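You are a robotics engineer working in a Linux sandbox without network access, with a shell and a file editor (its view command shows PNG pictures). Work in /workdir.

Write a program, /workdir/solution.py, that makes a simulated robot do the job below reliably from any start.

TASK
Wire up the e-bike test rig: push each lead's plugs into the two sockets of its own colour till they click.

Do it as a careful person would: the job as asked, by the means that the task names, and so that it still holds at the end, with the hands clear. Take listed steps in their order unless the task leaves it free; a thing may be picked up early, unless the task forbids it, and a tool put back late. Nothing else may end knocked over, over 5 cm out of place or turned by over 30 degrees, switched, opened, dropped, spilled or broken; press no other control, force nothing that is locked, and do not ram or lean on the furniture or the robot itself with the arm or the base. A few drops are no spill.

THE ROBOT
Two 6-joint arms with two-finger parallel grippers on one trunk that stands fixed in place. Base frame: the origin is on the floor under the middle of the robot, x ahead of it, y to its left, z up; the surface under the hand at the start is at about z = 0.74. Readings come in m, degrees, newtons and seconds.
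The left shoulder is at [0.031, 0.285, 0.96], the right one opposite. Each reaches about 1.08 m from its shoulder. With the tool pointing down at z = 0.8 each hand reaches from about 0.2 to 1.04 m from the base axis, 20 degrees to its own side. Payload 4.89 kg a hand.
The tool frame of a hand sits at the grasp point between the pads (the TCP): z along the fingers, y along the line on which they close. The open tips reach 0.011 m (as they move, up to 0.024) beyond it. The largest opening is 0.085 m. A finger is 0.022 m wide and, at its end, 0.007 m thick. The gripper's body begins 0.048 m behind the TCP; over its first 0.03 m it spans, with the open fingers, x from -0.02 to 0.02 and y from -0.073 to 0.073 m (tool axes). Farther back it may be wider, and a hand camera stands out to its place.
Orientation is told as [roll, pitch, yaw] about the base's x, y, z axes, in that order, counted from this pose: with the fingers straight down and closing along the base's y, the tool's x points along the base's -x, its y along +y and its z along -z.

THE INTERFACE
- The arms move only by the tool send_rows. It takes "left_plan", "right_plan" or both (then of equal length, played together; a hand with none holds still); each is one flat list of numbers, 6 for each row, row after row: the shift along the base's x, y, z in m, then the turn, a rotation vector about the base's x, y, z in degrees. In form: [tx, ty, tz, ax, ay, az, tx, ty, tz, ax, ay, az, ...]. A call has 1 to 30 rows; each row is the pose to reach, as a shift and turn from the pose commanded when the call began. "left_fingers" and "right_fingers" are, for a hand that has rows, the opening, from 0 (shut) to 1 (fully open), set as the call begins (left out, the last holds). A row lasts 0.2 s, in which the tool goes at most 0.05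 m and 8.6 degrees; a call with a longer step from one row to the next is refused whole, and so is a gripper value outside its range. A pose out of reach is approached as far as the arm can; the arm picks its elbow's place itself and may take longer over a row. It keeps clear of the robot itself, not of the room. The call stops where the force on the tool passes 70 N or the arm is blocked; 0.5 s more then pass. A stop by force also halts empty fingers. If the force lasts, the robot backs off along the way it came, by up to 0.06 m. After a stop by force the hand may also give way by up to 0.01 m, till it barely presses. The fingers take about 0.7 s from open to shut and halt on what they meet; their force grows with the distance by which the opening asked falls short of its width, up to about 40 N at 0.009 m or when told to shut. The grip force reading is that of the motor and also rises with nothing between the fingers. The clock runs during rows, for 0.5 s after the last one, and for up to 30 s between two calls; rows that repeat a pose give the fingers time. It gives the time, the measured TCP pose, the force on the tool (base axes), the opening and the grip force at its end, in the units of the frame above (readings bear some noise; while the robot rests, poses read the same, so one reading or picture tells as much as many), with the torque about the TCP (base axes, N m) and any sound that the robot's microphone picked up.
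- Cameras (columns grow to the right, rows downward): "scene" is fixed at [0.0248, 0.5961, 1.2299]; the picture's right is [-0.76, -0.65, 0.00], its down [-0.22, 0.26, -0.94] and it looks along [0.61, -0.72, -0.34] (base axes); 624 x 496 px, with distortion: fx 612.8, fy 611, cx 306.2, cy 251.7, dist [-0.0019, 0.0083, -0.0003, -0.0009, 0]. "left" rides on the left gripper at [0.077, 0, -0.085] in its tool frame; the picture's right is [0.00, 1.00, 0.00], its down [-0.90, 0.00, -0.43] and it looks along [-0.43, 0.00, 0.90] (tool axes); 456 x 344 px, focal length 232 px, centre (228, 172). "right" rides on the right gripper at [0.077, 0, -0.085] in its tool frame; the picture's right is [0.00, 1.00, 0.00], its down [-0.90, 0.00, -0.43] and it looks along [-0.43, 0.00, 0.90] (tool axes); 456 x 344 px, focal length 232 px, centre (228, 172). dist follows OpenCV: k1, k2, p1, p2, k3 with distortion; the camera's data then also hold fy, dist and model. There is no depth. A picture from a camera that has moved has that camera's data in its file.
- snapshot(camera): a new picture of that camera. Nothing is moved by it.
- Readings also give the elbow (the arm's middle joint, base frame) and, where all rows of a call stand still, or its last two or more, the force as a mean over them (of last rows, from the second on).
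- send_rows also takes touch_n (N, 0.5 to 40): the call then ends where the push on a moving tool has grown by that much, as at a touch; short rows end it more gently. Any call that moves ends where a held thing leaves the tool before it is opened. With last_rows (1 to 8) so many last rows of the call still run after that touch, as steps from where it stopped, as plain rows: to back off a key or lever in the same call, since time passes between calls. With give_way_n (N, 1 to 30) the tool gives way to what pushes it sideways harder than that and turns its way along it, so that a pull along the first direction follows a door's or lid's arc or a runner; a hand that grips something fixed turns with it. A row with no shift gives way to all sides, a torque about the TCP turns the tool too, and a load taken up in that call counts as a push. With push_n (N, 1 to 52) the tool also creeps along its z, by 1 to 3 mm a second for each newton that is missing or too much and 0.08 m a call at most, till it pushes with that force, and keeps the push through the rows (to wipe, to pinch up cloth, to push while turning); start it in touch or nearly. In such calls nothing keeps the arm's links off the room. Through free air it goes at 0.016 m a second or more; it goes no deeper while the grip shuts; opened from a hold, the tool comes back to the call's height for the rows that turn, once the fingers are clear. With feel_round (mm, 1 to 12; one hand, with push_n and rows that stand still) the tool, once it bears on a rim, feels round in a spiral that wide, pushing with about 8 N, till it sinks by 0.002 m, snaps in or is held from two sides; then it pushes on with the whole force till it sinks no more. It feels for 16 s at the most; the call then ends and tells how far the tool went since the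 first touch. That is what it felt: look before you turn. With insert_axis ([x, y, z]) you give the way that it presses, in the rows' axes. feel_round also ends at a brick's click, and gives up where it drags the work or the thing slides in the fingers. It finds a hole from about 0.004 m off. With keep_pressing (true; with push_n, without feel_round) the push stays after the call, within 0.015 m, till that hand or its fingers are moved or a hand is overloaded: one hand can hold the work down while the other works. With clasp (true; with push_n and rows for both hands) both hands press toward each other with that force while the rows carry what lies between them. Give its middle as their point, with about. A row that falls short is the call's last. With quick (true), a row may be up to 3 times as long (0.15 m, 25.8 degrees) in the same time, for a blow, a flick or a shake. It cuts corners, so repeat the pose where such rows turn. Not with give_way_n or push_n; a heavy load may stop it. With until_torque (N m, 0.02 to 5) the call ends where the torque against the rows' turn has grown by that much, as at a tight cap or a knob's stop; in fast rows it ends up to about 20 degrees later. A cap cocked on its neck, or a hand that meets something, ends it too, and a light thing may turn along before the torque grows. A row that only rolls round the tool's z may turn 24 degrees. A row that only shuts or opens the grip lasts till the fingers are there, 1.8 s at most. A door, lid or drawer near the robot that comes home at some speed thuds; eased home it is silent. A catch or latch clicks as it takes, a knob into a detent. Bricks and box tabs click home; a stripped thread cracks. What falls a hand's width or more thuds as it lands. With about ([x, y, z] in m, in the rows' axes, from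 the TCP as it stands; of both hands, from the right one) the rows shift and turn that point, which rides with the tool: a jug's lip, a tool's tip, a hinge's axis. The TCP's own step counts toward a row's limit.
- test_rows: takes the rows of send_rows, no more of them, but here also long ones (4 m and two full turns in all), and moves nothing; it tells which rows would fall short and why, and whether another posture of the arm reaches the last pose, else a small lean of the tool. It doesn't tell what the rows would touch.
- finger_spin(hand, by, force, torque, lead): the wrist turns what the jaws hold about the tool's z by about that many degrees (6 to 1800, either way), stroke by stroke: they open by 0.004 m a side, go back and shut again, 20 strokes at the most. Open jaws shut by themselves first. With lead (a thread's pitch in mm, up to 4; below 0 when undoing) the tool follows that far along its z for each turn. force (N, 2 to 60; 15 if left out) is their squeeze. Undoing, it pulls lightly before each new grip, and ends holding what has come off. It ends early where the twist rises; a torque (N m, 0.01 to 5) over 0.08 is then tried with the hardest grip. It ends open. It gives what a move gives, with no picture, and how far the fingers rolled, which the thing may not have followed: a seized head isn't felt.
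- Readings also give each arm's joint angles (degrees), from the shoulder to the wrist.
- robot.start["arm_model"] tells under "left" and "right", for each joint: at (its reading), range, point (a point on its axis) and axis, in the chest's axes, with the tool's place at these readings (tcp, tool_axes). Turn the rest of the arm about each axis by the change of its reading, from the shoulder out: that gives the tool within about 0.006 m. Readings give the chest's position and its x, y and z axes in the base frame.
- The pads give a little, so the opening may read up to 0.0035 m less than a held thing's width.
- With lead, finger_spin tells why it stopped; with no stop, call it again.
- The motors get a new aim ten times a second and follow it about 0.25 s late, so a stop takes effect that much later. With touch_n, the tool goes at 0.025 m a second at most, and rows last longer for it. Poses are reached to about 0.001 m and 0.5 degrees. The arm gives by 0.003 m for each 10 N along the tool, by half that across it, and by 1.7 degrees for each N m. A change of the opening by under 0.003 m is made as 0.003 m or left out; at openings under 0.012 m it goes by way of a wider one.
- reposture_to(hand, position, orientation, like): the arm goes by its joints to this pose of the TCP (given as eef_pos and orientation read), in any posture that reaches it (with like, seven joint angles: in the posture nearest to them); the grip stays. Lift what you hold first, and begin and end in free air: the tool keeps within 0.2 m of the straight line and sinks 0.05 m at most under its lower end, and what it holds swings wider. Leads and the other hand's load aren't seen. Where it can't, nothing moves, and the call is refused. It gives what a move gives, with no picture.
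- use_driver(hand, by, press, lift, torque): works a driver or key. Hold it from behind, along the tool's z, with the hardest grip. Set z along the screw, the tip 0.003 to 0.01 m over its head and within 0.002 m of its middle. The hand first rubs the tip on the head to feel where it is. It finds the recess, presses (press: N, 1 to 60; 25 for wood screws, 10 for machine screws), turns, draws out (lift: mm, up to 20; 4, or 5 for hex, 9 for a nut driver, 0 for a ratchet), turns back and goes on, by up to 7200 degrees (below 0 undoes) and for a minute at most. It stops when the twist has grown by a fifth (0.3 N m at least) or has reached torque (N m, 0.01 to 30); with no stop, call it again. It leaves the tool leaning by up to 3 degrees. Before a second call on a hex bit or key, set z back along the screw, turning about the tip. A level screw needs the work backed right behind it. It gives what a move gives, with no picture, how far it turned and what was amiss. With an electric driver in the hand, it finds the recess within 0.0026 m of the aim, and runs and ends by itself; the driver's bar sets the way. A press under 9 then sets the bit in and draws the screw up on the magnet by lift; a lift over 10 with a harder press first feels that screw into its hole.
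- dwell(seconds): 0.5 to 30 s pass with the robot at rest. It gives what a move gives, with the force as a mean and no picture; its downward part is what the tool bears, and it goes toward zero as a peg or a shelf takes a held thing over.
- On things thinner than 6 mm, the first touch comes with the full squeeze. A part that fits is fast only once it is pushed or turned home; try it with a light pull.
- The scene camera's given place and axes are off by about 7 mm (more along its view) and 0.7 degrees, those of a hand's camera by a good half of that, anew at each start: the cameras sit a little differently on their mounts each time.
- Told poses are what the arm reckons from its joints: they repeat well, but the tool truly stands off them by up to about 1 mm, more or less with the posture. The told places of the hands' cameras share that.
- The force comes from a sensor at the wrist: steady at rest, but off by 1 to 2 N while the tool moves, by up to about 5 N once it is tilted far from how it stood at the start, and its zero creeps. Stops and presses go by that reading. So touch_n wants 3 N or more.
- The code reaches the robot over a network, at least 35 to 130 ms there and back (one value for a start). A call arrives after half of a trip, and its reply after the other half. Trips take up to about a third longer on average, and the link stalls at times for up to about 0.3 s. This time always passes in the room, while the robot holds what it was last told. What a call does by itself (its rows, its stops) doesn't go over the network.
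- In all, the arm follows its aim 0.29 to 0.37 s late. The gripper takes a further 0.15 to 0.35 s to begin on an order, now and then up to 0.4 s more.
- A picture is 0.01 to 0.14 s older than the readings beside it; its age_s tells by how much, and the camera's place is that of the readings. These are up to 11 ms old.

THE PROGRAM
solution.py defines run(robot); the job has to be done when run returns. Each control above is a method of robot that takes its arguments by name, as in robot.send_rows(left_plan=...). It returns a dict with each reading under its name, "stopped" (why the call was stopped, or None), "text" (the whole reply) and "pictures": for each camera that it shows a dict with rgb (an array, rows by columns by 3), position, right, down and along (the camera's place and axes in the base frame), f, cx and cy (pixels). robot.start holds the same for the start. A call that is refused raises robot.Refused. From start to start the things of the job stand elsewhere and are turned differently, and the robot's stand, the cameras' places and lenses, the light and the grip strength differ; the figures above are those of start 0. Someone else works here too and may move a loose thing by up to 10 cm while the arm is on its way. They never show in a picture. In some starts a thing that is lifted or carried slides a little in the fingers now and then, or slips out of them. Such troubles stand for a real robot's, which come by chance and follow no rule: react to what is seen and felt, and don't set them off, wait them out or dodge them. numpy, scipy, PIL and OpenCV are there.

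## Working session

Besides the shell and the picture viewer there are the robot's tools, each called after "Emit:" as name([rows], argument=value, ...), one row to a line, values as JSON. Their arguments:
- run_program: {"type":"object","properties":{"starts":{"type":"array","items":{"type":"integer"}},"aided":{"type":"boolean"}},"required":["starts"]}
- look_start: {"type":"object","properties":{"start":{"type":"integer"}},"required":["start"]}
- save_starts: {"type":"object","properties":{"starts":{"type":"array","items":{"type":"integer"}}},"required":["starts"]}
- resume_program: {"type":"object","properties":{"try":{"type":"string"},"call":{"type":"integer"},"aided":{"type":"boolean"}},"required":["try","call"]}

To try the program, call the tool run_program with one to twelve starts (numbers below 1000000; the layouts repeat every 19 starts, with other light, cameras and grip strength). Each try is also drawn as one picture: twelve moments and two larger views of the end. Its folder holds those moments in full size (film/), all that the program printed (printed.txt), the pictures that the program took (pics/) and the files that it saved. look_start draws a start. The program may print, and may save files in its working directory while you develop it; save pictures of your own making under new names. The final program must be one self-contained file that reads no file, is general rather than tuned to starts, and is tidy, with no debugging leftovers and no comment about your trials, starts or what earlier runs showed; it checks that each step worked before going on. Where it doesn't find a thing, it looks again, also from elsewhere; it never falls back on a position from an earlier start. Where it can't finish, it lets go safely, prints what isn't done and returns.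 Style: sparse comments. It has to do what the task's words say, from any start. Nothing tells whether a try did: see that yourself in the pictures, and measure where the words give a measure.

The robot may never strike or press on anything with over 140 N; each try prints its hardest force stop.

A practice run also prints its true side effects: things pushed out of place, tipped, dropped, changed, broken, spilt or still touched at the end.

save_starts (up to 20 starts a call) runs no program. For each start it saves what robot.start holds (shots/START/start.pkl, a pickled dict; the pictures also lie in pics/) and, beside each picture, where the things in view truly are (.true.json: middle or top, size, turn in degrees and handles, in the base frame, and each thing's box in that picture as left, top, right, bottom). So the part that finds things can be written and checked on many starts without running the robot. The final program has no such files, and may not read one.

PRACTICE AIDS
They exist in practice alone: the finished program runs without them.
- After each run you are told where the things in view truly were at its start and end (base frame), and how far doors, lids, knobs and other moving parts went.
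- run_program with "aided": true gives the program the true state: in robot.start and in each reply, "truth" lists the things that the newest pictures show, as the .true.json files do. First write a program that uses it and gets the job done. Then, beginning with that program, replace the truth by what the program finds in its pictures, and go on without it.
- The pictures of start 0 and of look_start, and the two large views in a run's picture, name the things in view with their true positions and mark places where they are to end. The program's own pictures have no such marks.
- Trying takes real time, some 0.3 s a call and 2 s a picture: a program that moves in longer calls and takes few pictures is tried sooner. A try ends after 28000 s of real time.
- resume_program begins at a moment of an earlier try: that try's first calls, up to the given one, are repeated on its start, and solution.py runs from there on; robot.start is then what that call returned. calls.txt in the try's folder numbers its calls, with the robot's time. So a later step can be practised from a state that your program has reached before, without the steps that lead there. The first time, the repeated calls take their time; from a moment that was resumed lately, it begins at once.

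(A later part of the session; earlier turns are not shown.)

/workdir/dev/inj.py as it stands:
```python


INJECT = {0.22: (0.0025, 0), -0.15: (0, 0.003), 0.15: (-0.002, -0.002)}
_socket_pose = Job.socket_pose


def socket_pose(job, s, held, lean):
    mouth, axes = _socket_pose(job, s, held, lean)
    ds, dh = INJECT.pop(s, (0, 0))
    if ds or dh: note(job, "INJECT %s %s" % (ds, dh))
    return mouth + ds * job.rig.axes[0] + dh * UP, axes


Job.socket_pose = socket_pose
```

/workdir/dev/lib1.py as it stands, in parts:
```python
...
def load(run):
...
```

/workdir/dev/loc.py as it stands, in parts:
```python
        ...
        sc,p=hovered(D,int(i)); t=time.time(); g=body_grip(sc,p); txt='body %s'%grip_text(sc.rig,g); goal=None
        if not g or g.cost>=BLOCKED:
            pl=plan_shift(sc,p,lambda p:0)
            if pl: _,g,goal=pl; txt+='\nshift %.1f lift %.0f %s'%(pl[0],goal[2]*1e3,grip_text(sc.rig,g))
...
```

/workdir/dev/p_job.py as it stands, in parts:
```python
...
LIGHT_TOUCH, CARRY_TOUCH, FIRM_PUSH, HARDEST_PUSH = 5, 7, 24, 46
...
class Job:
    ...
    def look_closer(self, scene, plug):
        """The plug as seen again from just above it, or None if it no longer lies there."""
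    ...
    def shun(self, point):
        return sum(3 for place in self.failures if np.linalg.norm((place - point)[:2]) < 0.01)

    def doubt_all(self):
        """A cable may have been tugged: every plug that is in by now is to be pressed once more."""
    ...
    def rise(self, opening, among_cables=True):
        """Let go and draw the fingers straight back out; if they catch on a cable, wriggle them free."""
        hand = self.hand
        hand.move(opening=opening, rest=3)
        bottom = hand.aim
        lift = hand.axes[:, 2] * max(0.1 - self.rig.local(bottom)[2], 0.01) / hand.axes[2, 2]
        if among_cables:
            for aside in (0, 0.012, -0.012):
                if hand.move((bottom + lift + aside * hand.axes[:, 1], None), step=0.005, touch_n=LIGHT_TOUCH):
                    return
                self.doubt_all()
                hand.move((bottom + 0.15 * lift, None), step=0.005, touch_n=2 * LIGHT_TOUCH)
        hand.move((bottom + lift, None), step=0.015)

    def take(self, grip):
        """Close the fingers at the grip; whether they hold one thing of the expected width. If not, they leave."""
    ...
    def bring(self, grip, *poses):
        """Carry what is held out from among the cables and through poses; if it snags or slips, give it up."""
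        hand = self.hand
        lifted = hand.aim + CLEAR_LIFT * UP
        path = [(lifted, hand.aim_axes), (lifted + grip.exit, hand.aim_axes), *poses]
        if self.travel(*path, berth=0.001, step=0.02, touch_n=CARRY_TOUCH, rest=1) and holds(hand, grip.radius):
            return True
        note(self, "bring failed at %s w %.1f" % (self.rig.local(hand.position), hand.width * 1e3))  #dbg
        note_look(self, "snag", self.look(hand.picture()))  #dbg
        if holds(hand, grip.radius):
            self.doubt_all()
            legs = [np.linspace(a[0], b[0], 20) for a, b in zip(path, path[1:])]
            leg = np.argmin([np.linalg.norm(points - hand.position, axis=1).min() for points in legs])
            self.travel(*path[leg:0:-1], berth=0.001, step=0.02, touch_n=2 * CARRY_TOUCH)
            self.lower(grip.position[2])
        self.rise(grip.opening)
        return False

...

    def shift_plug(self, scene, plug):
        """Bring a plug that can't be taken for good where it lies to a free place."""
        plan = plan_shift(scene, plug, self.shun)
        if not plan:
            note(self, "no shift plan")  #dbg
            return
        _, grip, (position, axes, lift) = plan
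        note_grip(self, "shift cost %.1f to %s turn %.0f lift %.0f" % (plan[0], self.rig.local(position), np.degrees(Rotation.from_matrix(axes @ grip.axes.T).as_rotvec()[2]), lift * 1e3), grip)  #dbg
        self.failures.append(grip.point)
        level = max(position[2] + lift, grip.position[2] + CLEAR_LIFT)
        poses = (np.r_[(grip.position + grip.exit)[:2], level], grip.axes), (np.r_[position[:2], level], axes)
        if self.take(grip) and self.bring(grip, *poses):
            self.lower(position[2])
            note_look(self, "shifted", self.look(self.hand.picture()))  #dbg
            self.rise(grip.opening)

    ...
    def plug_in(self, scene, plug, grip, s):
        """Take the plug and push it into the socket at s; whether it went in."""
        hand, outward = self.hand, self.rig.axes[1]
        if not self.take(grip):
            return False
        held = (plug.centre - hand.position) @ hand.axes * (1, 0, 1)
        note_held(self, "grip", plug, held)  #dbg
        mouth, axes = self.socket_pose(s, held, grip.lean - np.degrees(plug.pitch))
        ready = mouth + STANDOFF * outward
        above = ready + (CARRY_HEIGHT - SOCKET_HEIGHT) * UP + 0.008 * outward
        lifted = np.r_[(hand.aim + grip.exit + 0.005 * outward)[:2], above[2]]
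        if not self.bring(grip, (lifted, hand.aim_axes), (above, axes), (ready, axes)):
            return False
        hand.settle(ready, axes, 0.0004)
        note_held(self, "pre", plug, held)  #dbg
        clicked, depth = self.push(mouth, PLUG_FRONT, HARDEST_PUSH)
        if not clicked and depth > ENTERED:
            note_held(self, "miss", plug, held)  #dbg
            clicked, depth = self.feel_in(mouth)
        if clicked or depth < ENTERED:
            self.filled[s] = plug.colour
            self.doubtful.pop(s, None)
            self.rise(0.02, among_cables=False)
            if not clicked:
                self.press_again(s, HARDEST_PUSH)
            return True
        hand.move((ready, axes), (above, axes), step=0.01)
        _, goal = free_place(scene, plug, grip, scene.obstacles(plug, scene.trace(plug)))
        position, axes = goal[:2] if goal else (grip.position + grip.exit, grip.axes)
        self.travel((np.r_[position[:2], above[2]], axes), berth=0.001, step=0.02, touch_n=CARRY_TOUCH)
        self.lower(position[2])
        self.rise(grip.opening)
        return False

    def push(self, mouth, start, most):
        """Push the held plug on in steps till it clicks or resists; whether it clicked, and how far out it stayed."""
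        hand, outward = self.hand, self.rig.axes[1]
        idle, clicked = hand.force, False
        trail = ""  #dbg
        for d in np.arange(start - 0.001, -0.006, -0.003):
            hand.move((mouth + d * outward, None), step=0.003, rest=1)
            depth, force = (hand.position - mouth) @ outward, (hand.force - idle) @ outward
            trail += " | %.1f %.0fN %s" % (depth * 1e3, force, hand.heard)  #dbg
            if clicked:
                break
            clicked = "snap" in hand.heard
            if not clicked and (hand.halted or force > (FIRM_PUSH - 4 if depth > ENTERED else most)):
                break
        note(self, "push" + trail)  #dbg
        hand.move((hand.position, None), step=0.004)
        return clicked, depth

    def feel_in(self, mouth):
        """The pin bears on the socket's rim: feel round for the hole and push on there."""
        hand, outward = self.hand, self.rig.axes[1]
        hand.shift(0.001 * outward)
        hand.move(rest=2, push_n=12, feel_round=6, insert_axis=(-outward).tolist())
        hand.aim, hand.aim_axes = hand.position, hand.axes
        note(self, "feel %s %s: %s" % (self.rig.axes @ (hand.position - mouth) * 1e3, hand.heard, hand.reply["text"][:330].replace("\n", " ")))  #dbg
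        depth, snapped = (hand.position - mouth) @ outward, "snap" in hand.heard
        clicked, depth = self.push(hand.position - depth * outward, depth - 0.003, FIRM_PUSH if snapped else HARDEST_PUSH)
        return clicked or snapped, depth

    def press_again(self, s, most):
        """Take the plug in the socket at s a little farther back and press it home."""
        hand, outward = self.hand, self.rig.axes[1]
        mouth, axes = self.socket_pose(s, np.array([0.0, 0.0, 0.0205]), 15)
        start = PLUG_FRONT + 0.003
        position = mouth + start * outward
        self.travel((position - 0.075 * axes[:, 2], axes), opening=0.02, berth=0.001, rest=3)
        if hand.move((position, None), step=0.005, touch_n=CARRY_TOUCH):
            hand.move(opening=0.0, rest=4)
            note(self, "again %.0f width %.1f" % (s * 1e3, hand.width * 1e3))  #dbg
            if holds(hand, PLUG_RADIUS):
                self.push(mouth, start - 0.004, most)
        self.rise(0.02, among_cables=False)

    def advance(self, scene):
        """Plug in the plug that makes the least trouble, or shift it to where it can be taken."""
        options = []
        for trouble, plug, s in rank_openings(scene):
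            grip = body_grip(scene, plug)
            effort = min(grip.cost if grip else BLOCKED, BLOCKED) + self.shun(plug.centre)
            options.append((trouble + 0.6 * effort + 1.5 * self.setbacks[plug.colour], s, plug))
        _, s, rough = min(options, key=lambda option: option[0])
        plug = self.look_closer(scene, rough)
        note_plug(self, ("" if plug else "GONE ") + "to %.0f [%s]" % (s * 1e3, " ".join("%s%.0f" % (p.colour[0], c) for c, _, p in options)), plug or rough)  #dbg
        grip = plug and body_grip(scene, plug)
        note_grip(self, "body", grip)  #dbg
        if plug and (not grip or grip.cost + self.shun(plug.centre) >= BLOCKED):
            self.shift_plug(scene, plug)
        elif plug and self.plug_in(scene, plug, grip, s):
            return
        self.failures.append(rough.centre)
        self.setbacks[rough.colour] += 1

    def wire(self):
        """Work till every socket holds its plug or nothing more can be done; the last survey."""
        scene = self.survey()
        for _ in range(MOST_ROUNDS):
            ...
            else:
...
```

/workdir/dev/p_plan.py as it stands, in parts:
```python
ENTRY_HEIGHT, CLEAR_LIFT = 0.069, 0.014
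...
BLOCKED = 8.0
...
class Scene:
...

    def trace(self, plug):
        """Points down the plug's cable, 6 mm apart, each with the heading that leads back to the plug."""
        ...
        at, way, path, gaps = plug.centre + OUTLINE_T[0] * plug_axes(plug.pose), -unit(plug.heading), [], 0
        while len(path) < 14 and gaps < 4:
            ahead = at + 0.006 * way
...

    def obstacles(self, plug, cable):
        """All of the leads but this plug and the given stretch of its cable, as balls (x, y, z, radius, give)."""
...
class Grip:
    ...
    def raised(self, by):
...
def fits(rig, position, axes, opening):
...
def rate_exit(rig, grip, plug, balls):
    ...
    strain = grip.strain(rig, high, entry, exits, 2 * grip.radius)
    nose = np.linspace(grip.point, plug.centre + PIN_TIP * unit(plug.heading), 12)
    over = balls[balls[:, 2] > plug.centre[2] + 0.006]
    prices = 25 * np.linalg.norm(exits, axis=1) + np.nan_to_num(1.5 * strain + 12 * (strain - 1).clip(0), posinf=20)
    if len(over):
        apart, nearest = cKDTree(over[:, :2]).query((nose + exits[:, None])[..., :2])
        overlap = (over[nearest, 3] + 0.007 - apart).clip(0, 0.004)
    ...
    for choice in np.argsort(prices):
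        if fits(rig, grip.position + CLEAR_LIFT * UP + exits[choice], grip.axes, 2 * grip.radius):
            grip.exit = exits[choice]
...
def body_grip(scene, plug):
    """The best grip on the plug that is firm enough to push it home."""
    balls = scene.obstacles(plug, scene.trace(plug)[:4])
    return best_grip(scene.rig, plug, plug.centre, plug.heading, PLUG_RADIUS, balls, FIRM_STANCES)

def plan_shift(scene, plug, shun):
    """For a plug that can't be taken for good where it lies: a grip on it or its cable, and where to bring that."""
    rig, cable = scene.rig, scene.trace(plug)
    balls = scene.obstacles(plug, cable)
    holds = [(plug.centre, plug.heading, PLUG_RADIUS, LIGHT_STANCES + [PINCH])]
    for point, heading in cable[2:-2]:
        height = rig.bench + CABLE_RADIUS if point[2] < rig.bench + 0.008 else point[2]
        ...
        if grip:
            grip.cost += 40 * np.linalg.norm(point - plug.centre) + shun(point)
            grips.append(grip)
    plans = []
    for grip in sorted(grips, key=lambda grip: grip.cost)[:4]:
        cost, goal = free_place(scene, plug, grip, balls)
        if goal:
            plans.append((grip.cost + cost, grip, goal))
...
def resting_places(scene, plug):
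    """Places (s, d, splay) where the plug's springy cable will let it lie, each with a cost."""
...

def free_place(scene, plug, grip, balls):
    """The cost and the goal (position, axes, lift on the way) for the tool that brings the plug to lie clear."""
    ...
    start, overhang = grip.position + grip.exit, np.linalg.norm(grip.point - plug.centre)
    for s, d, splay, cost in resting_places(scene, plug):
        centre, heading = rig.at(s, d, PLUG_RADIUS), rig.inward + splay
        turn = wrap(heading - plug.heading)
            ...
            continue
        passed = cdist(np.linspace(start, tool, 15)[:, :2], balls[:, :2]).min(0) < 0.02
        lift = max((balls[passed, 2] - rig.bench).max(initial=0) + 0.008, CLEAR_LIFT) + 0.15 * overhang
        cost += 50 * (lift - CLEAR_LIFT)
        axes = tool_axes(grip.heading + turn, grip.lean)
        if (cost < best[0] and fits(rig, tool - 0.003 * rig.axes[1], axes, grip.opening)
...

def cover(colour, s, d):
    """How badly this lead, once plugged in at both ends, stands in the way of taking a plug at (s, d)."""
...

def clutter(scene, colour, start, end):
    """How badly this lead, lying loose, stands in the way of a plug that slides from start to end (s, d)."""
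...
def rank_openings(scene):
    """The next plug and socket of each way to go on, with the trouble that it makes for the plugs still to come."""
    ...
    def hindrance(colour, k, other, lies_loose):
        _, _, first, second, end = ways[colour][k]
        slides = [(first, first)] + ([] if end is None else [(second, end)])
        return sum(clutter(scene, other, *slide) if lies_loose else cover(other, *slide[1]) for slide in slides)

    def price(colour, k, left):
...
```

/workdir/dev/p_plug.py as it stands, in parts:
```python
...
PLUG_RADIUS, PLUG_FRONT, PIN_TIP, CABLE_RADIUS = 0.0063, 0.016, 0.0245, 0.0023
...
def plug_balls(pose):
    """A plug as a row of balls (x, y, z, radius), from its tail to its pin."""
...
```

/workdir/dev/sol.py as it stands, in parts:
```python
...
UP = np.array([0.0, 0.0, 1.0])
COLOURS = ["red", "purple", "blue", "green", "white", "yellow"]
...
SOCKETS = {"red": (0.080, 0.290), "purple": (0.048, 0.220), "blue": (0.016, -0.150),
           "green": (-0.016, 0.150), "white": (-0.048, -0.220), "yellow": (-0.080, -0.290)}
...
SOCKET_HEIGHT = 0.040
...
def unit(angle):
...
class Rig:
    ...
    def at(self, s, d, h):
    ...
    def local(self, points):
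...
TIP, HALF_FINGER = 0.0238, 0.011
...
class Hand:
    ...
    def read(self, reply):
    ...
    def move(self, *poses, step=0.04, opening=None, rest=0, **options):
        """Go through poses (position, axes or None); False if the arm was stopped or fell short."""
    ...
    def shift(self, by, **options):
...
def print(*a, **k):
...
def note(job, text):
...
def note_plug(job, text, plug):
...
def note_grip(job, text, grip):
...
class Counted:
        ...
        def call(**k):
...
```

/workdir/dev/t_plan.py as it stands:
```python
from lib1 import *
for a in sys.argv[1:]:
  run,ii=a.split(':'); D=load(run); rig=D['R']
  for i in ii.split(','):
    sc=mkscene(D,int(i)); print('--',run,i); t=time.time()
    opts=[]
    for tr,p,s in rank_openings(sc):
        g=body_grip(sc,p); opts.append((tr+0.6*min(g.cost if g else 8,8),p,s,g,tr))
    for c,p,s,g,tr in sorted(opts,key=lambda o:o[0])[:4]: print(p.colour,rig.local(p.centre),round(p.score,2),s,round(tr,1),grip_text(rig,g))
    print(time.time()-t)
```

```bash
cd /workdir/runs; cut -c1-230 013_start4/trace.txt | grep -v "entry None exit \[-\?0. *-\?0.\] cost 0.[0-4]\|short -\?0.. width 1[23]\|pre held\|again\|push | [12][890].. [12]" ; cd ../dev; python logmont.py b 4 1 '013_start6:#(61|64|65|71|77|88|89|92|95|97|100|103)#'; python - <<'E'
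from lib1 import *
for s in (2,4,5,6):
    D=load(f'013_start{s}'); rig=D['R']; T={}
    for e in D['log'][-4:]:
        for t in e['truth'] or []:
            if 'plug' in t['name']: T[round(rig.local(np.array(t['centre']))[0],2)]=t
    print(s,D['rig'],' '.join('%.0f:%.1f'%(k*1e3,rig.local(np.array(t['centre']))[1]*1e3) for k,t in sorted(T.items())))
print(t,set(t['name'] for e in D['log'] for t in e['truth'] or []))
E
```

```text
rig [ 0.58  -0.054  0.741] 0.0 mount [ 0.503  0.063 -2.828  0.594  0.177 -1.047]
#0 call 22 t28 real 51 seated 0
   blu(43,53,6 -29/0 0.90) to -150 [r12 r16 p21 p21 b7 b12 g14 g9 w7 w8 y13 y14] err [0.2 0.4 1.3]
   INJECT 0 0.003
   push | 24.5 31N 
   miss held [-0.2  0.  21.2] true [-0.6 -0.6 22. ] tilt 90
   feel [ 0.377 19.824 -0.95 ] : time: 67.6 left_eef_pos: [0.4308, -0.0282, 0.8038] left_orientation: [-0.9, -11.6, -90.0] left_ft_force: [-0.3, 1.0, -0.2] left_mean force: [0.02, 8.35, -0.09] left_wrist_torque: [-0.09, 0.07, -0.0
#7 call 54 t86 real 226 seated 1
   blu(45,39,7 46/-1 0.90) to 16 [r10 r14 p15 p12 b-1 g7 g6 w7 w7 y12 y13] err [-0.   0.4  1.3]
#13 call 79 t127 real 362 seated 2
   pur(153,131,6 45/-1 0.93) to 220 [r10 r15 p13 p6 g13 g10 w9 w9 y13 y13] err [-0.3  0.8  1.3]
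   INJECT 0.0025 0
#19 call 103 t169 real 485 seated 3
   pur(100,128,7 -66/0 0.91) to 48 [r11 r12 p-2 g16 g10 w9 w9 y13 y13] err [0.9 0.2 0.8]
   push | 17.0 8N  | 15.4 11N snap | 15.3 20N 
#25 call 126 t210 real 578 seated 4
   gre(-60,76,7 23/-1 0.86) to 150 [r6 r11 g12 g6 w9 w9 y13 y13] err [-0.5  1.1  1.8]
   INJECT -0.002 -0.002
#31 call 150 t254 real 706 seated 5
   gre(-49,85,10 -56/-15 0.88) to -16 [r3 r7 g-5 w5 w5 y9 y9] err [ 1.7 -0.1  0.8]
#37 call 175 t294 real 791 seated 6
   whi(-190,97,7 15/0 0.89) to -220 [r3 r7 w3 w3 y8 y9] err [-0.   0.8  2.3]
   push | 18.0 8N  | 15.5 10N snap | 15.4 21N 
#43 call 200 t334 real 893 seated 7
   whi(-123,78,8 46/0 0.81) to -48 [r3 r8 w-3 y8 y17] err [0.2 1.3 2.1]
   body grip at [-123.   78.    8.] r6 face 46 lean 15 open 25 low 0.6 entry [16.  8.] exit [10. 10.] cost 3.1
#49 call 228 t381 real 1020 seated 8
   yel(-293,97,6 7/0 0.86) to -290 [r1 r5 y1 y1]
#55 call 252 t421 real 1111 seated 9
   yel(-217,44,7 23/0 0.80) to -80 [r6 r10 y-1]
   body grip at [-217.   44.    7.] r6 face 23 lean 35 open 25 low 0.6 entry [-24.  -8.] exit [-20. -20.] cost 4.7
   !! t442 touch F [0.6, 4.7, -2.1]
   bring failed at [-0.221  0.056  0.036] w 13.2
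#61 call 273 t457 real 1197 seated 9
   yel(-216,46,8 25/0 0.82) to -80 [r6 r10 y1]
   body grip at [-216.   46.    8.] r6 face 25 lean 25 open 25 low 0.6 entry [-8. -0.] exit [-20. -20.] cost 2.4
   !! t476 touch F [0.2, 3.2, -2.9]
   bring failed at [-0.22   0.055  0.034] w 13.2
#67 call 294 t491 real 1282 seated 9
   yel(-215,45,7 24/0 0.83) to -80 [r6 r10 y5]
   body grip at [-215.   45.    7.] r6 face 24 lean 25 open 25 low 0.6 entry [-8. -4.] exit [-20. -20.] cost 2.4
   shift cost 3.3 to [-0.267  0.076  0.024] turn -15 lift 20 grip at [-233.   84.    2.] r2 face 25 lean 0 open 17 low 0.6 entry None exit [-20. -20.] cost 2.1
   short 0.5 width 4.0
#73 call 312 t522 real 1357 seated 9
   yel(-258,26,8 -1/1 0.81) to -80 [r1 r6 y-1]
   body grip at [-258.   26.    8.] r6 face -1 lean 25 open 19 low 0.6 entry None exit [-0.  0.] cost 1.6
   push | 17.5 8N snap | 16.9 15N 
#79 call 337 t566 real 1472 seated 10
   red(271,28,6 27/0 0.88) to 80 [r1 r5] err [-0.5 -0.5  1.6]
#85 call 362 t610 real 1564 seated 11
   red(226,82,7 54/-2 0.92) to 290 [r-4] err [-1.   0.8  0.8]
   body grip at [226.  82.   7.] r6 face 54 lean 15 open 19 low 0.6 entry [8. 8.] exit [-0. 10.] cost 2.4
   short 1.4 width 13.2
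#91 call 389 t654 real 1672 seated 12
#95 call 477 t802 real 1942 seated 12
All twelve plugs are in.
12
2 (array([ 0.579, -0.055,  0.741]), np.float64(-0.0021861238393932093)) -220:15.4 -150:16.6 -50:16.8 -10:16.9 20:15.9 50:16.0 80:16.1 150:16.2 220:16.4 290:16.5
4 (array([ 0.58 , -0.054,  0.741]), np.float64(0.0007113234252039519)) -220:14.8 -150:14.7 -50:14.6 -20:14.6 20:14.6 50:14.6 80:14.5 150:14.5 220:14.4 290:14.4
5 (array([ 0.579, -0.054,  0.74 ]), np.float64(-0.0005687805453662969)) -220:15.2 -150:16.3 -50:15.3 -10:16.3 20:16.4 50:16.4 80:16.4 150:16.4 220:16.5 290:16.5
6 (array([ 0.696, -0.017,  0.74 ]), np.float64(0.786056164298204)) -220:15.1 -150:15.0 -50:15.0 -20:14.9 20:14.9 50:14.9 80:14.9 150:14.8 220:14.1 290:14.7
{'name': 'yellow lead', 'centre': [0.501, -0.084, 0.769], 'corners': [[0.449, -0.163, 0.775], [0.464, -0.195, 0.78], [0.612, -0.047, 0.778], [0.585, -0.033, 0.773]], 'top_z': 0.78} {'blue lead', 'red plug', 'purple lead', 'green lead', 'green plug', 'white lead', 'white plug', 'blue plug', 'red lead', 'purple plug', 'yellow lead'}
```

View /workdir/view/b.png

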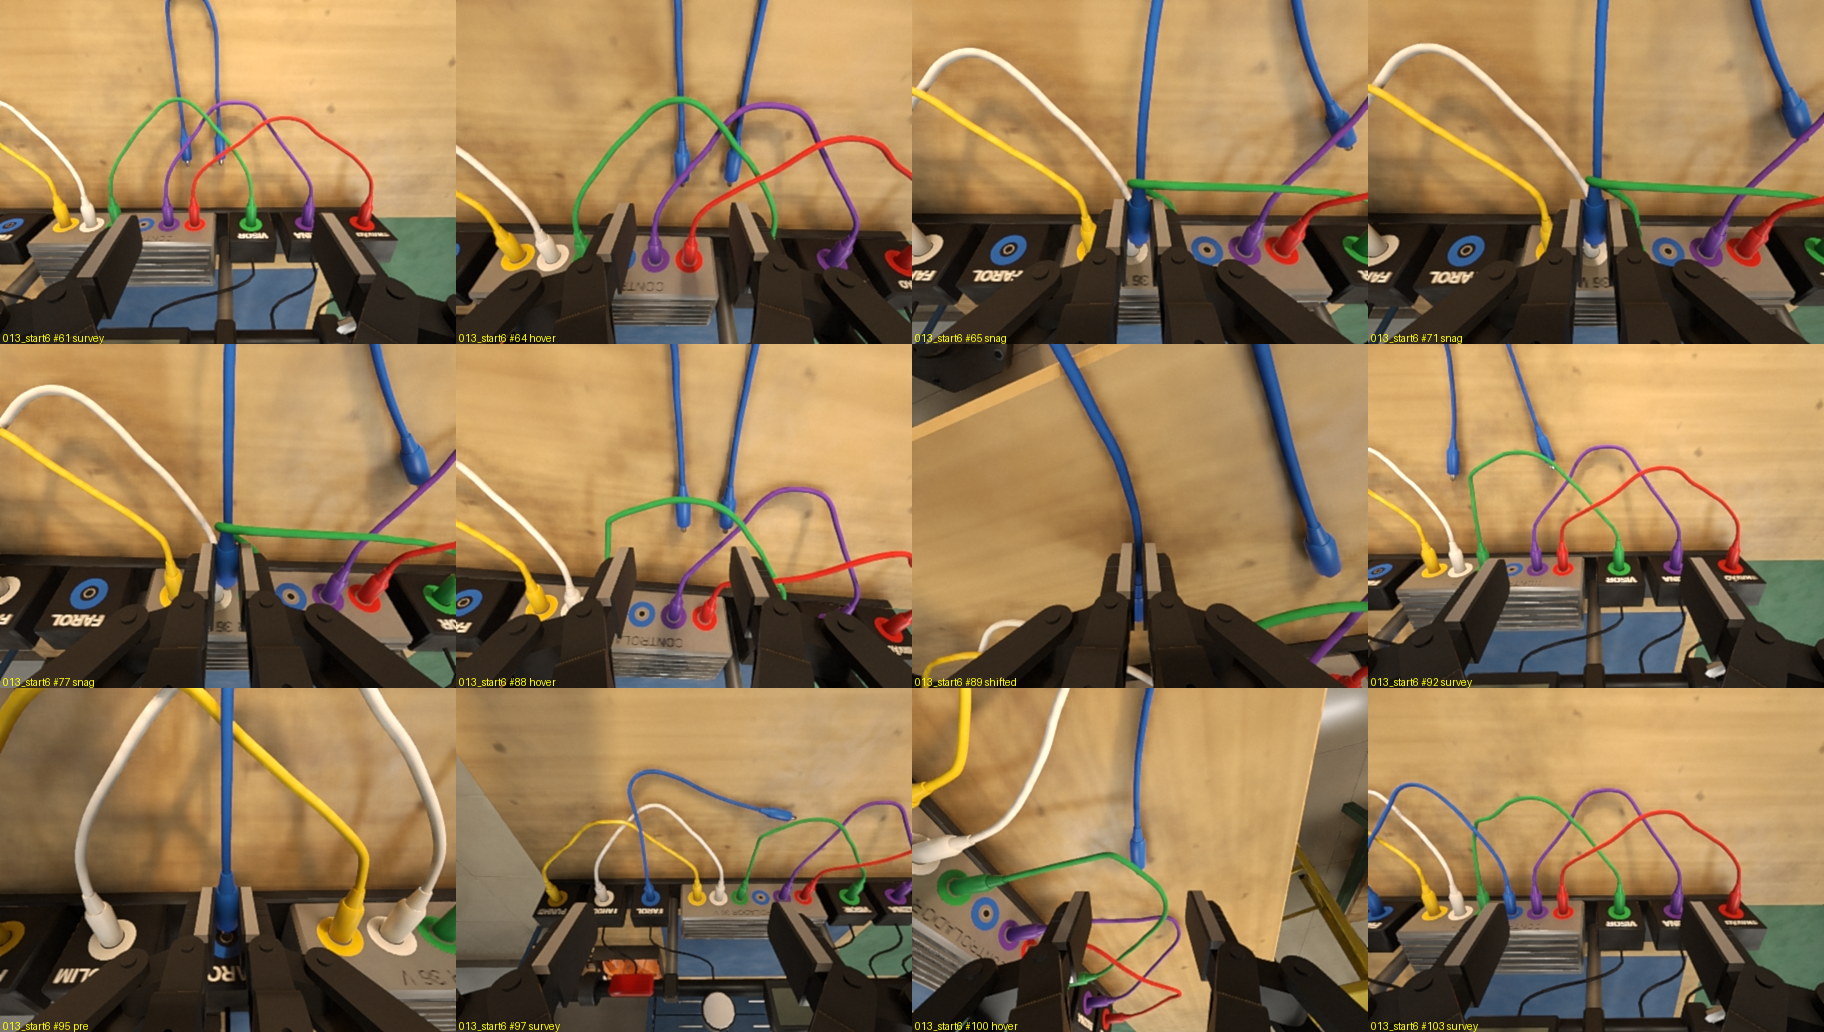

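```bash
cd /workdir/dev; python - <<'E'
s=open('p_plan.py').read()
s=s.replace('''    def obstacles(self, plug, cable):''','''    def arcs_over(self, plug, point):
        """The finished leads under whose arcs the plug's cable runs, farther from the plug than point."""
        reach = np.linalg.norm(point - plug.centre) + HALF_FINGER
        own = np.concatenate([plug_balls(plug.pose)[:4, :3]] + [[at] for at, _ in self.trace(plug, 24)])
        own = own[np.linalg.norm(own - plug.centre, axis=1) > reach]
        return [colour for colour, points in self.cloud.items() if not self.vacant[colour] and np.any(
            (cdist(own[:, :2], points[:, :2]) < 0.008) & (points[:, 2] > own[:, 2:] + 0.003))]

    def obstacles(self, plug, cable):''')
s=s.replace("def trace(self, plug):","def trace(self, plug, count=14):").replace("while len(path) < 14 and gaps < 4:","while len(path) < count and gaps < 4:")
s=s.replace("scene.trace(plug)[:4]","scene.trace(plug, 4)")
s=s.replace('''    nose = np.linspace(grip.point, plug.centre + PIN_TIP * unit(plug.heading), 12)
''','''    nose, across = np.linspace(grip.point, plug.centre + PIN_TIP * unit(plug.heading), 12), grip.axes[:, :2]
''')
s=s.replace("cKDTree(over[:, :2]).query((nose + exits[:, None])[..., :2])","cKDTree(over[:, :3] @ across).query((nose + exits[:, None]) @ across)")
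s=s.replace("fits(rig, grip.position + CLEAR_LIFT * UP + exits[choice]","fits(rig, grip.raised(CLEAR_LIFT) + exits[choice]")
s=s.replace("def plan_shift(scene, plug, shun):","def plan_shift(scene, plug, socket, shun):")
s=s.replace('''            grip.cost += 40 * np.linalg.norm(point - plug.centre) + shun(point)
''','''            grip.cost += 40 * np.linalg.norm(point - plug.centre) + shun(point)
            grip.cost += 5 * any(wraps(other, socket) for other in scene.arcs_over(plug, point))
''')
s=s.replace("free_place(scene, plug, grip, balls)\n        if goal","free_place(scene, plug, socket, grip, balls)\n        if goal")
s=s.replace("for point, heading in cable[2:-2]:","for point, heading in cable[2:-2]:")
s=s.replace("    rig, cable = scene.rig, scene.trace(plug)\n","    rig, cable = scene.rig, scene.trace(plug, 18)\n")
s=s.replace("def free_place(scene, plug, grip, balls):","def free_place(scene, plug, socket, grip, balls):")
s=s.replace('''    for s, d, splay, cost in resting_places(scene, plug):
''','''    barriers = [other for other in COLOURS if not scene.vacant[other] and wraps(other, socket)]
    fence = np.concatenate([scene.cloud[other] for other in scene.arcs_over(plug, grip.point)] + [[(9, 9, 9)]])
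    for s, d, splay, cost in resting_places(scene, plug):
''')
s=s.replace('''        passed = cdist(np.linspace(start, tool, 15)[:, :2], balls[:, :2]).min(0) < 0.02
''','''        way = np.linspace(start, tool, 30)[:, :2]
        passed = cdist(way, balls[:, :2]).min(0) < 0.02
''')
s=s.replace('''        cost += 50 * (lift - CLEAR_LIFT)
''','''        cost += (50 * (lift - CLEAR_LIFT) + 12 * (cdist(way, fence[:, :2]).min() < 0.005)
                 + 6 * any(encloses(other, s, d) for other in barriers))
''')
a=s.index("def cover("); b=s.index("def clutter(")
s=s[:a]+'''def arc(colour):
    """Where the cable of a lead that is plugged in at both ends will hang (s, d)."""
    low, high = sorted(SOCKETS[colour])
    share = np.linspace(0, 1, 41)
    return low + (high - low) * (share - 0.11 * np.sin(2 * np.pi * share)), 0.04 + 0.095 * np.sin(np.pi * share) ** 0.9


def encloses(colour, s, d):
    return d < np.interp(s, *arc(colour), left=0, right=0) - 0.005


def wraps(colour, socket):
    """Whether a plug from within this lead's arc would drag the arc taut on its way to the socket."""
    return max(min(SOCKETS[colour]) - socket, socket - max(SOCKETS[colour])) > 0.045


def cover(colour, socket, s, d):
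    """How badly this lead, once plugged in at both ends, stands in the way of a plug at (s, d)."""
    arc_s, arc_d = (np.r_[line, ends] for line, ends in zip(arc(colour), (SOCKETS[colour], (0.025, 0.025))))
    nearness = np.clip((0.034 - np.hypot(arc_s - s, arc_d - d - 0.01)) / 0.014, 0, 1)
    return max((nearness * np.interp(arc_d, [0.04, 0.07, 0.1, 0.13], [5, 2, 2, 3])).max(),
               5 * (wraps(colour, socket) and encloses(colour, s, d)))


'''+s[b:]
s=s.replace('''        _, _, first, second, end = ways[colour][k]
        slides = [(first, first)] + ([] if end is None else [(second, end)])
        return sum(clutter(scene, other, *slide) if lies_loose else cover(other, *slide[1]) for slide in slides)
''','''        _, s, first, second, end = ways[colour][k]
        slides = [(s, first, first)] + ([] if end is None else [(sum(SOCKETS[colour]) - s, second, end)])
        return sum(clutter(scene, other, a, b) if lies_loose else cover(other, socket, *b) for socket, a, b in slides)
''')
open('p_plan.py','w').write(s)
s=open('p_job.py').read()
s=s.replace("return sum(3 for place","return sum(4.5 for place")
s=s.replace('''        lifted = hand.aim + CLEAR_LIFT * UP
        path = [(lifted, hand.aim_axes), (lifted + grip.exit, hand.aim_axes), *poses]
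''','''        lifted = grip.raised(CLEAR_LIFT)
        path = [(lifted, grip.axes), (lifted + grip.exit, grip.axes), *poses]
''')
s=s.replace('''            self.doubt_all()
            legs =''','''            self.doubt_all()
            self.failures.append(grip.point)
            legs =''')
s=s.replace("def shift_plug(self, scene, plug):","def shift_plug(self, scene, plug, s):").replace("plan_shift(scene, plug, self.shun)","plan_shift(scene, plug, s, self.shun)").replace("self.shift_plug(scene, plug)","self.shift_plug(scene, plug, s)")
s=s.replace('''        level = max(position[2] + lift, grip.position[2] + CLEAR_LIFT)
        poses = (np.r_[(grip.position + grip.exit)[:2], level], grip.axes), (np.r_[position[:2], level], axes)
        if self.take(grip) and self.bring(grip, *poses):
''','''        lifted = grip.raised(max(position[2] + lift - grip.position[2], CLEAR_LIFT)) + grip.exit
        if self.take(grip) and self.bring(grip, (lifted, grip.axes), (np.r_[position[:2], lifted[2]], axes)):
''')
s=s.replace('''        lifted = np.r_[(hand.aim + grip.exit + 0.005 * outward)[:2], above[2]]
        if not self.bring(grip, (lifted, hand.aim_axes), (above, axes), (ready, axes)):''','''        lifted = grip.raised(above[2] - grip.position[2]) + grip.exit
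        if not self.bring(grip, (lifted, grip.axes), (above, axes), (ready, axes)):''')
s=s.replace("free_place(scene, plug, grip, scene","free_place(scene, plug, s, grip, scene")
s=s.replace("        hand.move((hand.position, None), step=0.004)\n","        hand.move((hand.position - 0.0007 * outward, None), step=0.004)\n")
s=s.replace("hand.shift(0.001 * outward)","hand.shift(0.0015 * outward)")
a=s.index("    def advance(self"); b=s.index("    def wire(self")
s=s[:a]+'''    def appraise(self, scene, plug, s):
        """The best firm grip on the plug, and how much speaks against bringing it straight to the socket at s."""
        grip = body_grip(scene, plug)
        caught = any(wraps(other, s) for other in scene.arcs_over(plug, plug.centre))
        worry = caught * max(BLOCKED + 2 - self.setbacks[plug.colour], 0)
        return grip, min(grip.cost + worry, BLOCKED) if grip else BLOCKED

    def advance(self, scene):
        """Plug in the plug that makes the least trouble, or shift it to where it can be taken."""
        options = [(trouble + 0.6 * (self.appraise(scene, plug, s)[1] + self.shun(plug.centre))
                    + self.setbacks[plug.colour], s, plug) for trouble, plug, s in rank_openings(scene)]
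        _, s, rough = min(options, key=lambda option: option[0])
        plug = self.look_closer(scene, rough)
        note_plug(self, ("" if plug else "GONE ") + "to %.0f [%s]" % (s * 1e3, " ".join("%s%.0f" % (p.colour[0], c) for c, _, p in options)), plug or rough)  #dbg
        if plug:
            grip, effort = self.appraise(scene, plug, s)
            note_grip(self, "body %.1f %s" % (effort, "".join(c[0] for c in scene.arcs_over(plug, plug.centre))), grip)  #dbg
            if effort + self.shun(plug.centre) >= BLOCKED:
                self.shift_plug(scene, plug, s)
            elif self.plug_in(scene, plug, grip, s):
                return
        self.failures.append(rough.centre)
        self.setbacks[rough.colour] += 1

'''+s[b:]
open('p_job.py','w').write(s)
s=open('loc.py').read()
s=s.replace("if not g or g.cost>=BLOCKED:","tg=float(re.search(r'#%d call.*\\n.* to (-?\\d+)'%(int(i)-4),open(f'../runs/{run}/trace.txt').read()).group(1))/1e3; ao=sc.arcs_over(p,p.centre); txt+=' to %.0f over %s'%(tg*1e3,ao)\n        if not g or g.cost>=BLOCKED or any(wraps(o,tg) for o in ao):").replace("plan_shift(sc,p,lambda","plan_shift(sc,p,tg,lambda")
open('loc.py','w').write(s)
E
python build.py; python loc.py 013_start6:64,70,88,100 013_start4:59,65,77,47 013_start5:22,58; python t_plan.py 013_start6:0,12,24,48 | cut -c1-60; grep -A3 feel ../runs/013_start4/trace.txt | cut -c1-600; grep -n -i "feel" ../runs/013_start4/calls.txt
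```

```text
1376 lines
-- 013_start6 0
yellow [-0.268  0.062  0.006] 0.88 -0.29 15.1 at [-268.   62
yellow [-0.231  0.041  0.008] 0.83 -0.08 15.5 at [-231.   41
red [0.256 0.073 0.006] 0.89 0.08 16.3 at [256.  73.   6.] r
green [-0.01   0.072  0.006] 0.92 0.15 16.8 at [-10.  72.   
0.049646615982055664
-- 013_start6 12
yellow [-0.268  0.062  0.006] 0.89 -0.29 17.8 at [-268.   62
yellow [-0.231  0.04   0.006] 0.84 -0.08 18.2 at [-231.   40
green [-0.01   0.072  0.007] 0.91 0.15 18.5 at [-10.  72.   
red [0.255 0.073 0.007] 0.89 0.08 19.0 at [255.  73.   7.] r
0.25133228302001953
-- 013_start6 24
green [-0.01   0.073  0.007] 0.91 0.15 17.8 at [-10.  73.   
white [-0.169  0.092  0.007] 0.93 -0.22 17.8 at [-169.   92.
red [0.255 0.072 0.006] 0.9 0.08 18.9 at [255.  72.   6.] r6
white [-0.124  0.118  0.007] 0.92 -0.048 17.9 at [-124.  118
0.30823326110839844
-- 013_start6 48
red [0.255 0.073 0.006] 0.89 0.08 15.0 at [255.  73.   6.] r
blue [0.07  0.089 0.006] 0.98 -0.15 13.8 at [70. 89.  6.] r6
blue [0.112 0.091 0.006] 0.97 0.016 14.4 at [112.  91.   6.]
red [0.295 0.058 0.006] 0.88 0.29 16.3 at [295.  58.   6.] r
0.7875018119812012
   feel [ 0.377 19.824 -0.95 ] : time: 67.6 left_eef_pos: [0.4308, -0.0282, 0.8038] left_orientation: [-0.9, -11.6, -90.0] left_ft_force: [-0.3, 1.0, -0.2] left_mean force: [0.02, 8.35, -0.09] left_wrist_torque: [-0.09, 0.07, -0.03] left_grip_width: 0.0128 left_finger_force: 28.7 left_joint angles: [32.7, 26.6, 0.0, 115.4, 147.6, 79.7, -56.9] left_elbow: [0.216
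   push | 19.6 11N  | 19.1 19N  | 18.1 26N  | 17.4 33N  | 13.8 32N snap | 12.6 37N 
#7 call 54 t86 real 226 seated 1
   blu(45,39,7 46/-1 0.90) to 16 [r10 r14 p15 p12 b-1 g7 g6 w7 w7 y12 y13] err [-0.   0.4  1.3]
```

View /workdir/view/a.png

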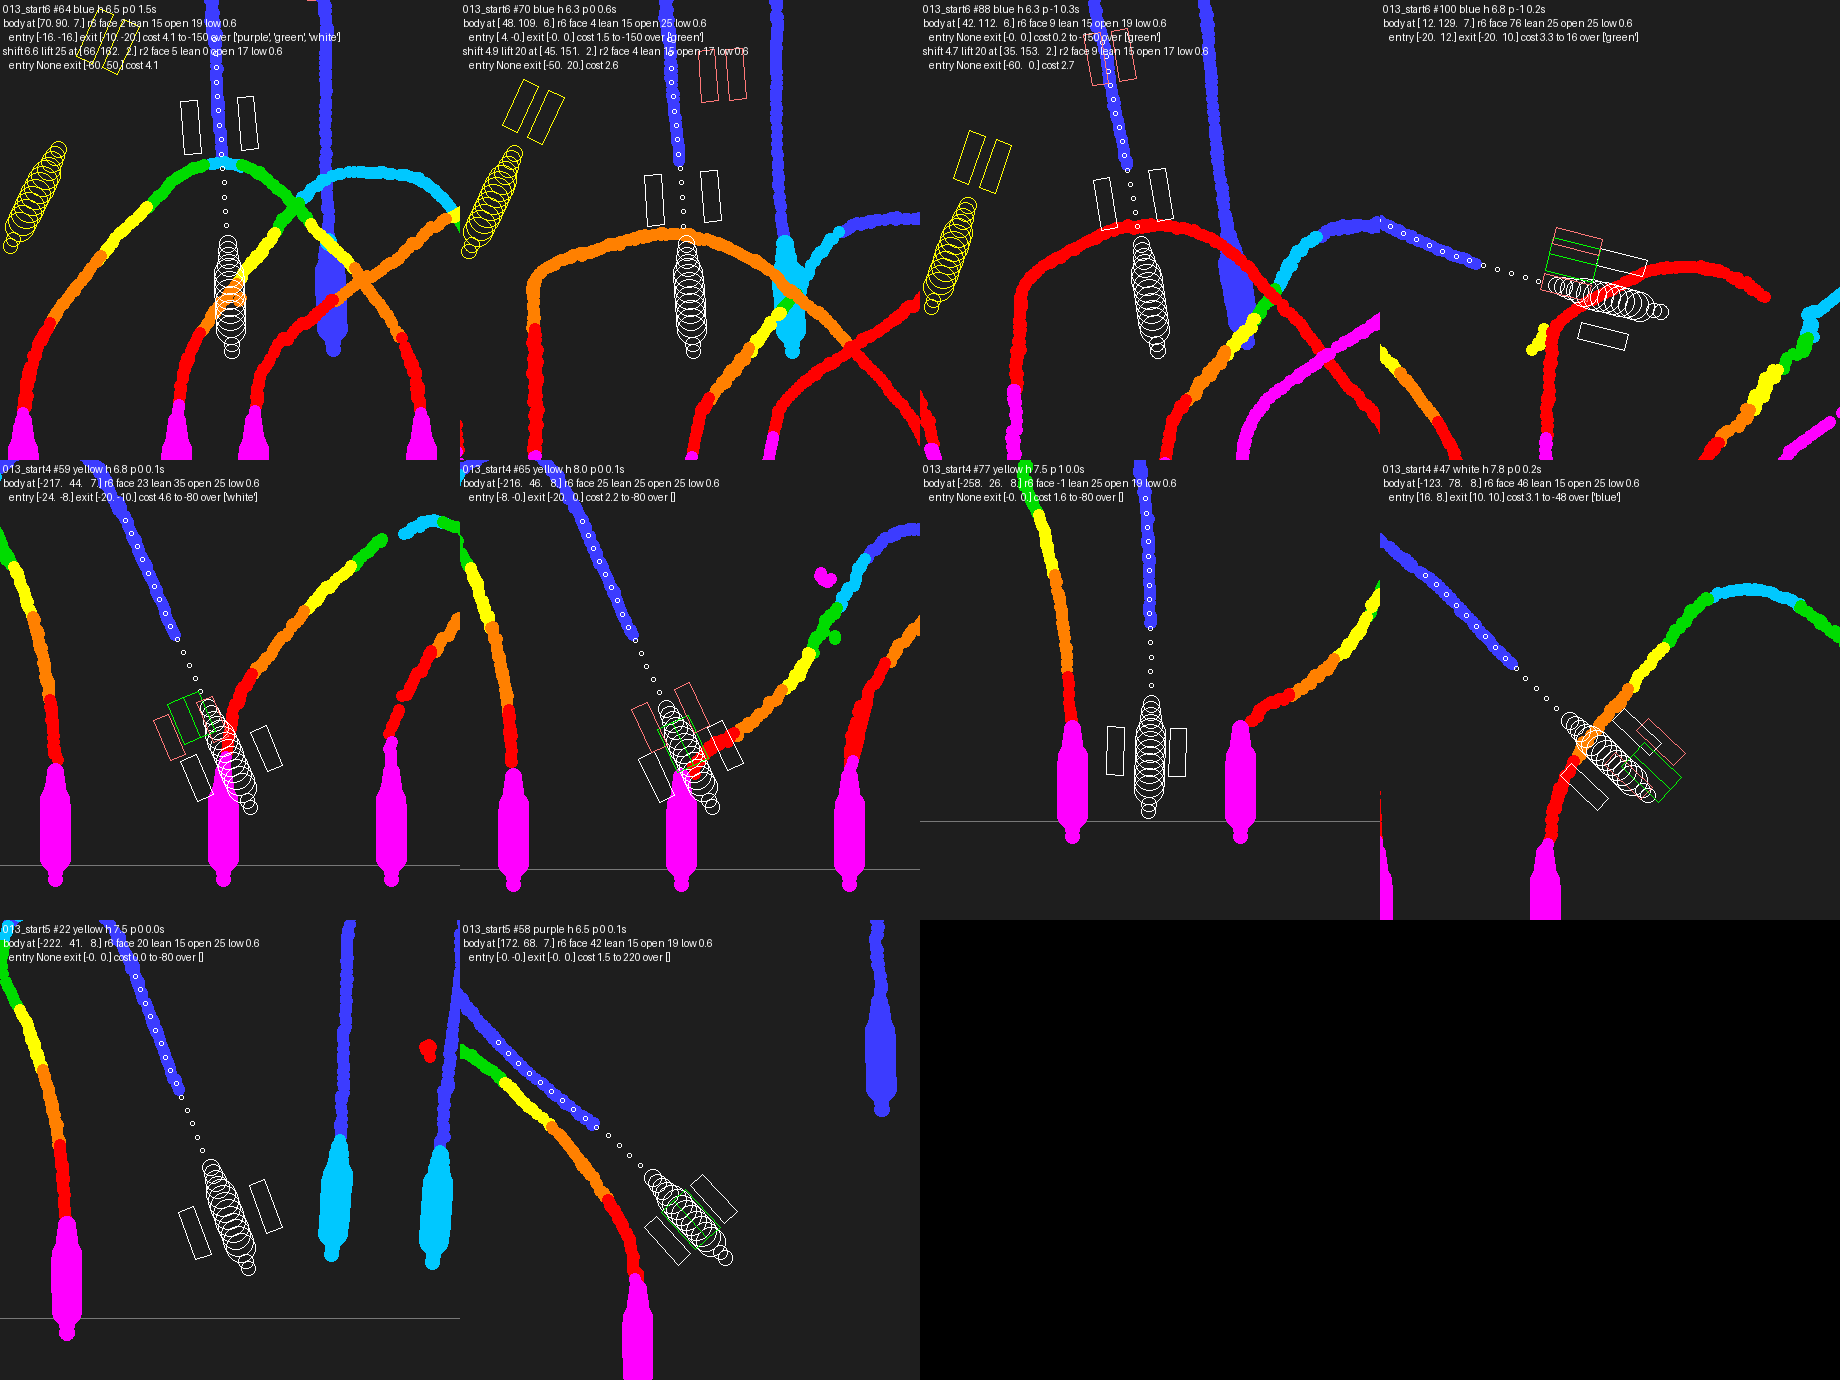

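```bash
cd /workdir/dev; python - <<'E'
s=open('p_plan.py').read()
a=s.index("    def arcs_over("); b=s.index("    def obstacles(")
s=s[:a]+'''    def arcs_over(self, plug, grip):
        """The finished leads under whose arcs the plug's cable runs behind the grip."""
        own = np.concatenate([plug_balls(plug.pose)[::-1, :3]] + [[at] for at, _ in self.trace(plug, 24)])
        fingers = grip.point + (0 if grip.entry is None else grip.entry)
        own = own[np.linalg.norm(own - fingers, axis=1).argmin():]
        arcs = []
        for colour, points in self.cloud.items():
            above = (cdist(own[:, :2], points[:, :2]) < 0.008) & (points[:, 2] > own[:, 2:] + 0.003)
            if not self.vacant[colour] and any(not wraps(colour, s) for s in self.rig.local(own[above.any(1)])[:, 0]):
                arcs.append(colour)
        return arcs

'''+s[b:]
s=s.replace("scene.arcs_over(plug, point)","scene.arcs_over(plug, grip)").replace("scene.arcs_over(plug, grip.point)","scene.arcs_over(plug, grip)")
open('p_plan.py','w').write(s)
s=open('p_job.py').read()
s=s.replace('''        caught = any(wraps(other, s) for other in scene.arcs_over(plug, plug.centre))
        worry = caught * max(BLOCKED + 2 - self.setbacks[plug.colour], 0)
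        return grip, min(grip.cost + worry, BLOCKED) if grip else BLOCKED
''','''        if not grip:
            return None, BLOCKED
        caught = any(wraps(other, s) for other in scene.arcs_over(plug, grip))
        return grip, min(grip.cost + caught * max(BLOCKED + 2 - self.setbacks[plug.colour], 0), BLOCKED)
''')
s=s.replace('''"".join(c[0] for c in scene.arcs_over(plug, plug.centre))''','''grip and "".join(c[0] for c in scene.arcs_over(plug, grip))''')
a=s.index("    def feel_in("); b=s.index("    def press_again(")
s=s[:a]+'''    def feel_in(self, s, mouth, axes):
        """The pin bears on the socket's rim: feel round for the hole, square up about the pin and push on there."""
        hand, outward = self.hand, self.rig.axes[1]
        pin = (self.rig.at(self.places[s], -PIN_TIP, SOCKET_HEIGHT) - mouth) @ axes
        hand.shift(0.0015 * outward)
        hand.move(rest=2, push_n=12, feel_round=6, insert_axis=(-outward).tolist())
        hand.aim, hand.aim_axes = hand.position, hand.axes
        snapped, position = "snap" in hand.heard, hand.position + (hand.axes - axes) @ pin
        note(self, "feel %s %s %s: %s" % (self.rig.axes @ (position - mouth) * 1e3, hand.heard, hand.reply["left_orientation"], hand.reply["text"][-330:].replace("\\n", " ")))  #dbg
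        hand.move((position, axes))
        depth = (position - mouth) @ outward
        clicked, depth = self.push(position - depth * outward, depth - 0.003, FIRM_PUSH if snapped else HARDEST_PUSH)
        return clicked or snapped, depth

'''+s[b:]
s=s.replace("self.feel_in(mouth)","self.feel_in(s, mouth, axes)")
open('p_job.py','w').write(s)
s=open('loc.py').read()
s=s.replace("ao=sc.arcs_over(p,p.centre)","ao=sc.arcs_over(p,g) if g else []")
open('loc.py','w').write(s)
s=open('inj.py').read()
s=s.replace("{0.22: (0.0025, 0), -0.15: (0, 0.003), 0.15: (-0.002, -0.002)}","{0.22: tuple(0.0048 * unit(time.time())[:2])}")
open('inj.py','w').write(s)
E
python build.py; python loc.py 013_start6:64,100 013_start4:59; python build.py inj.py
```

```text
1384 lines
1398 lines
```

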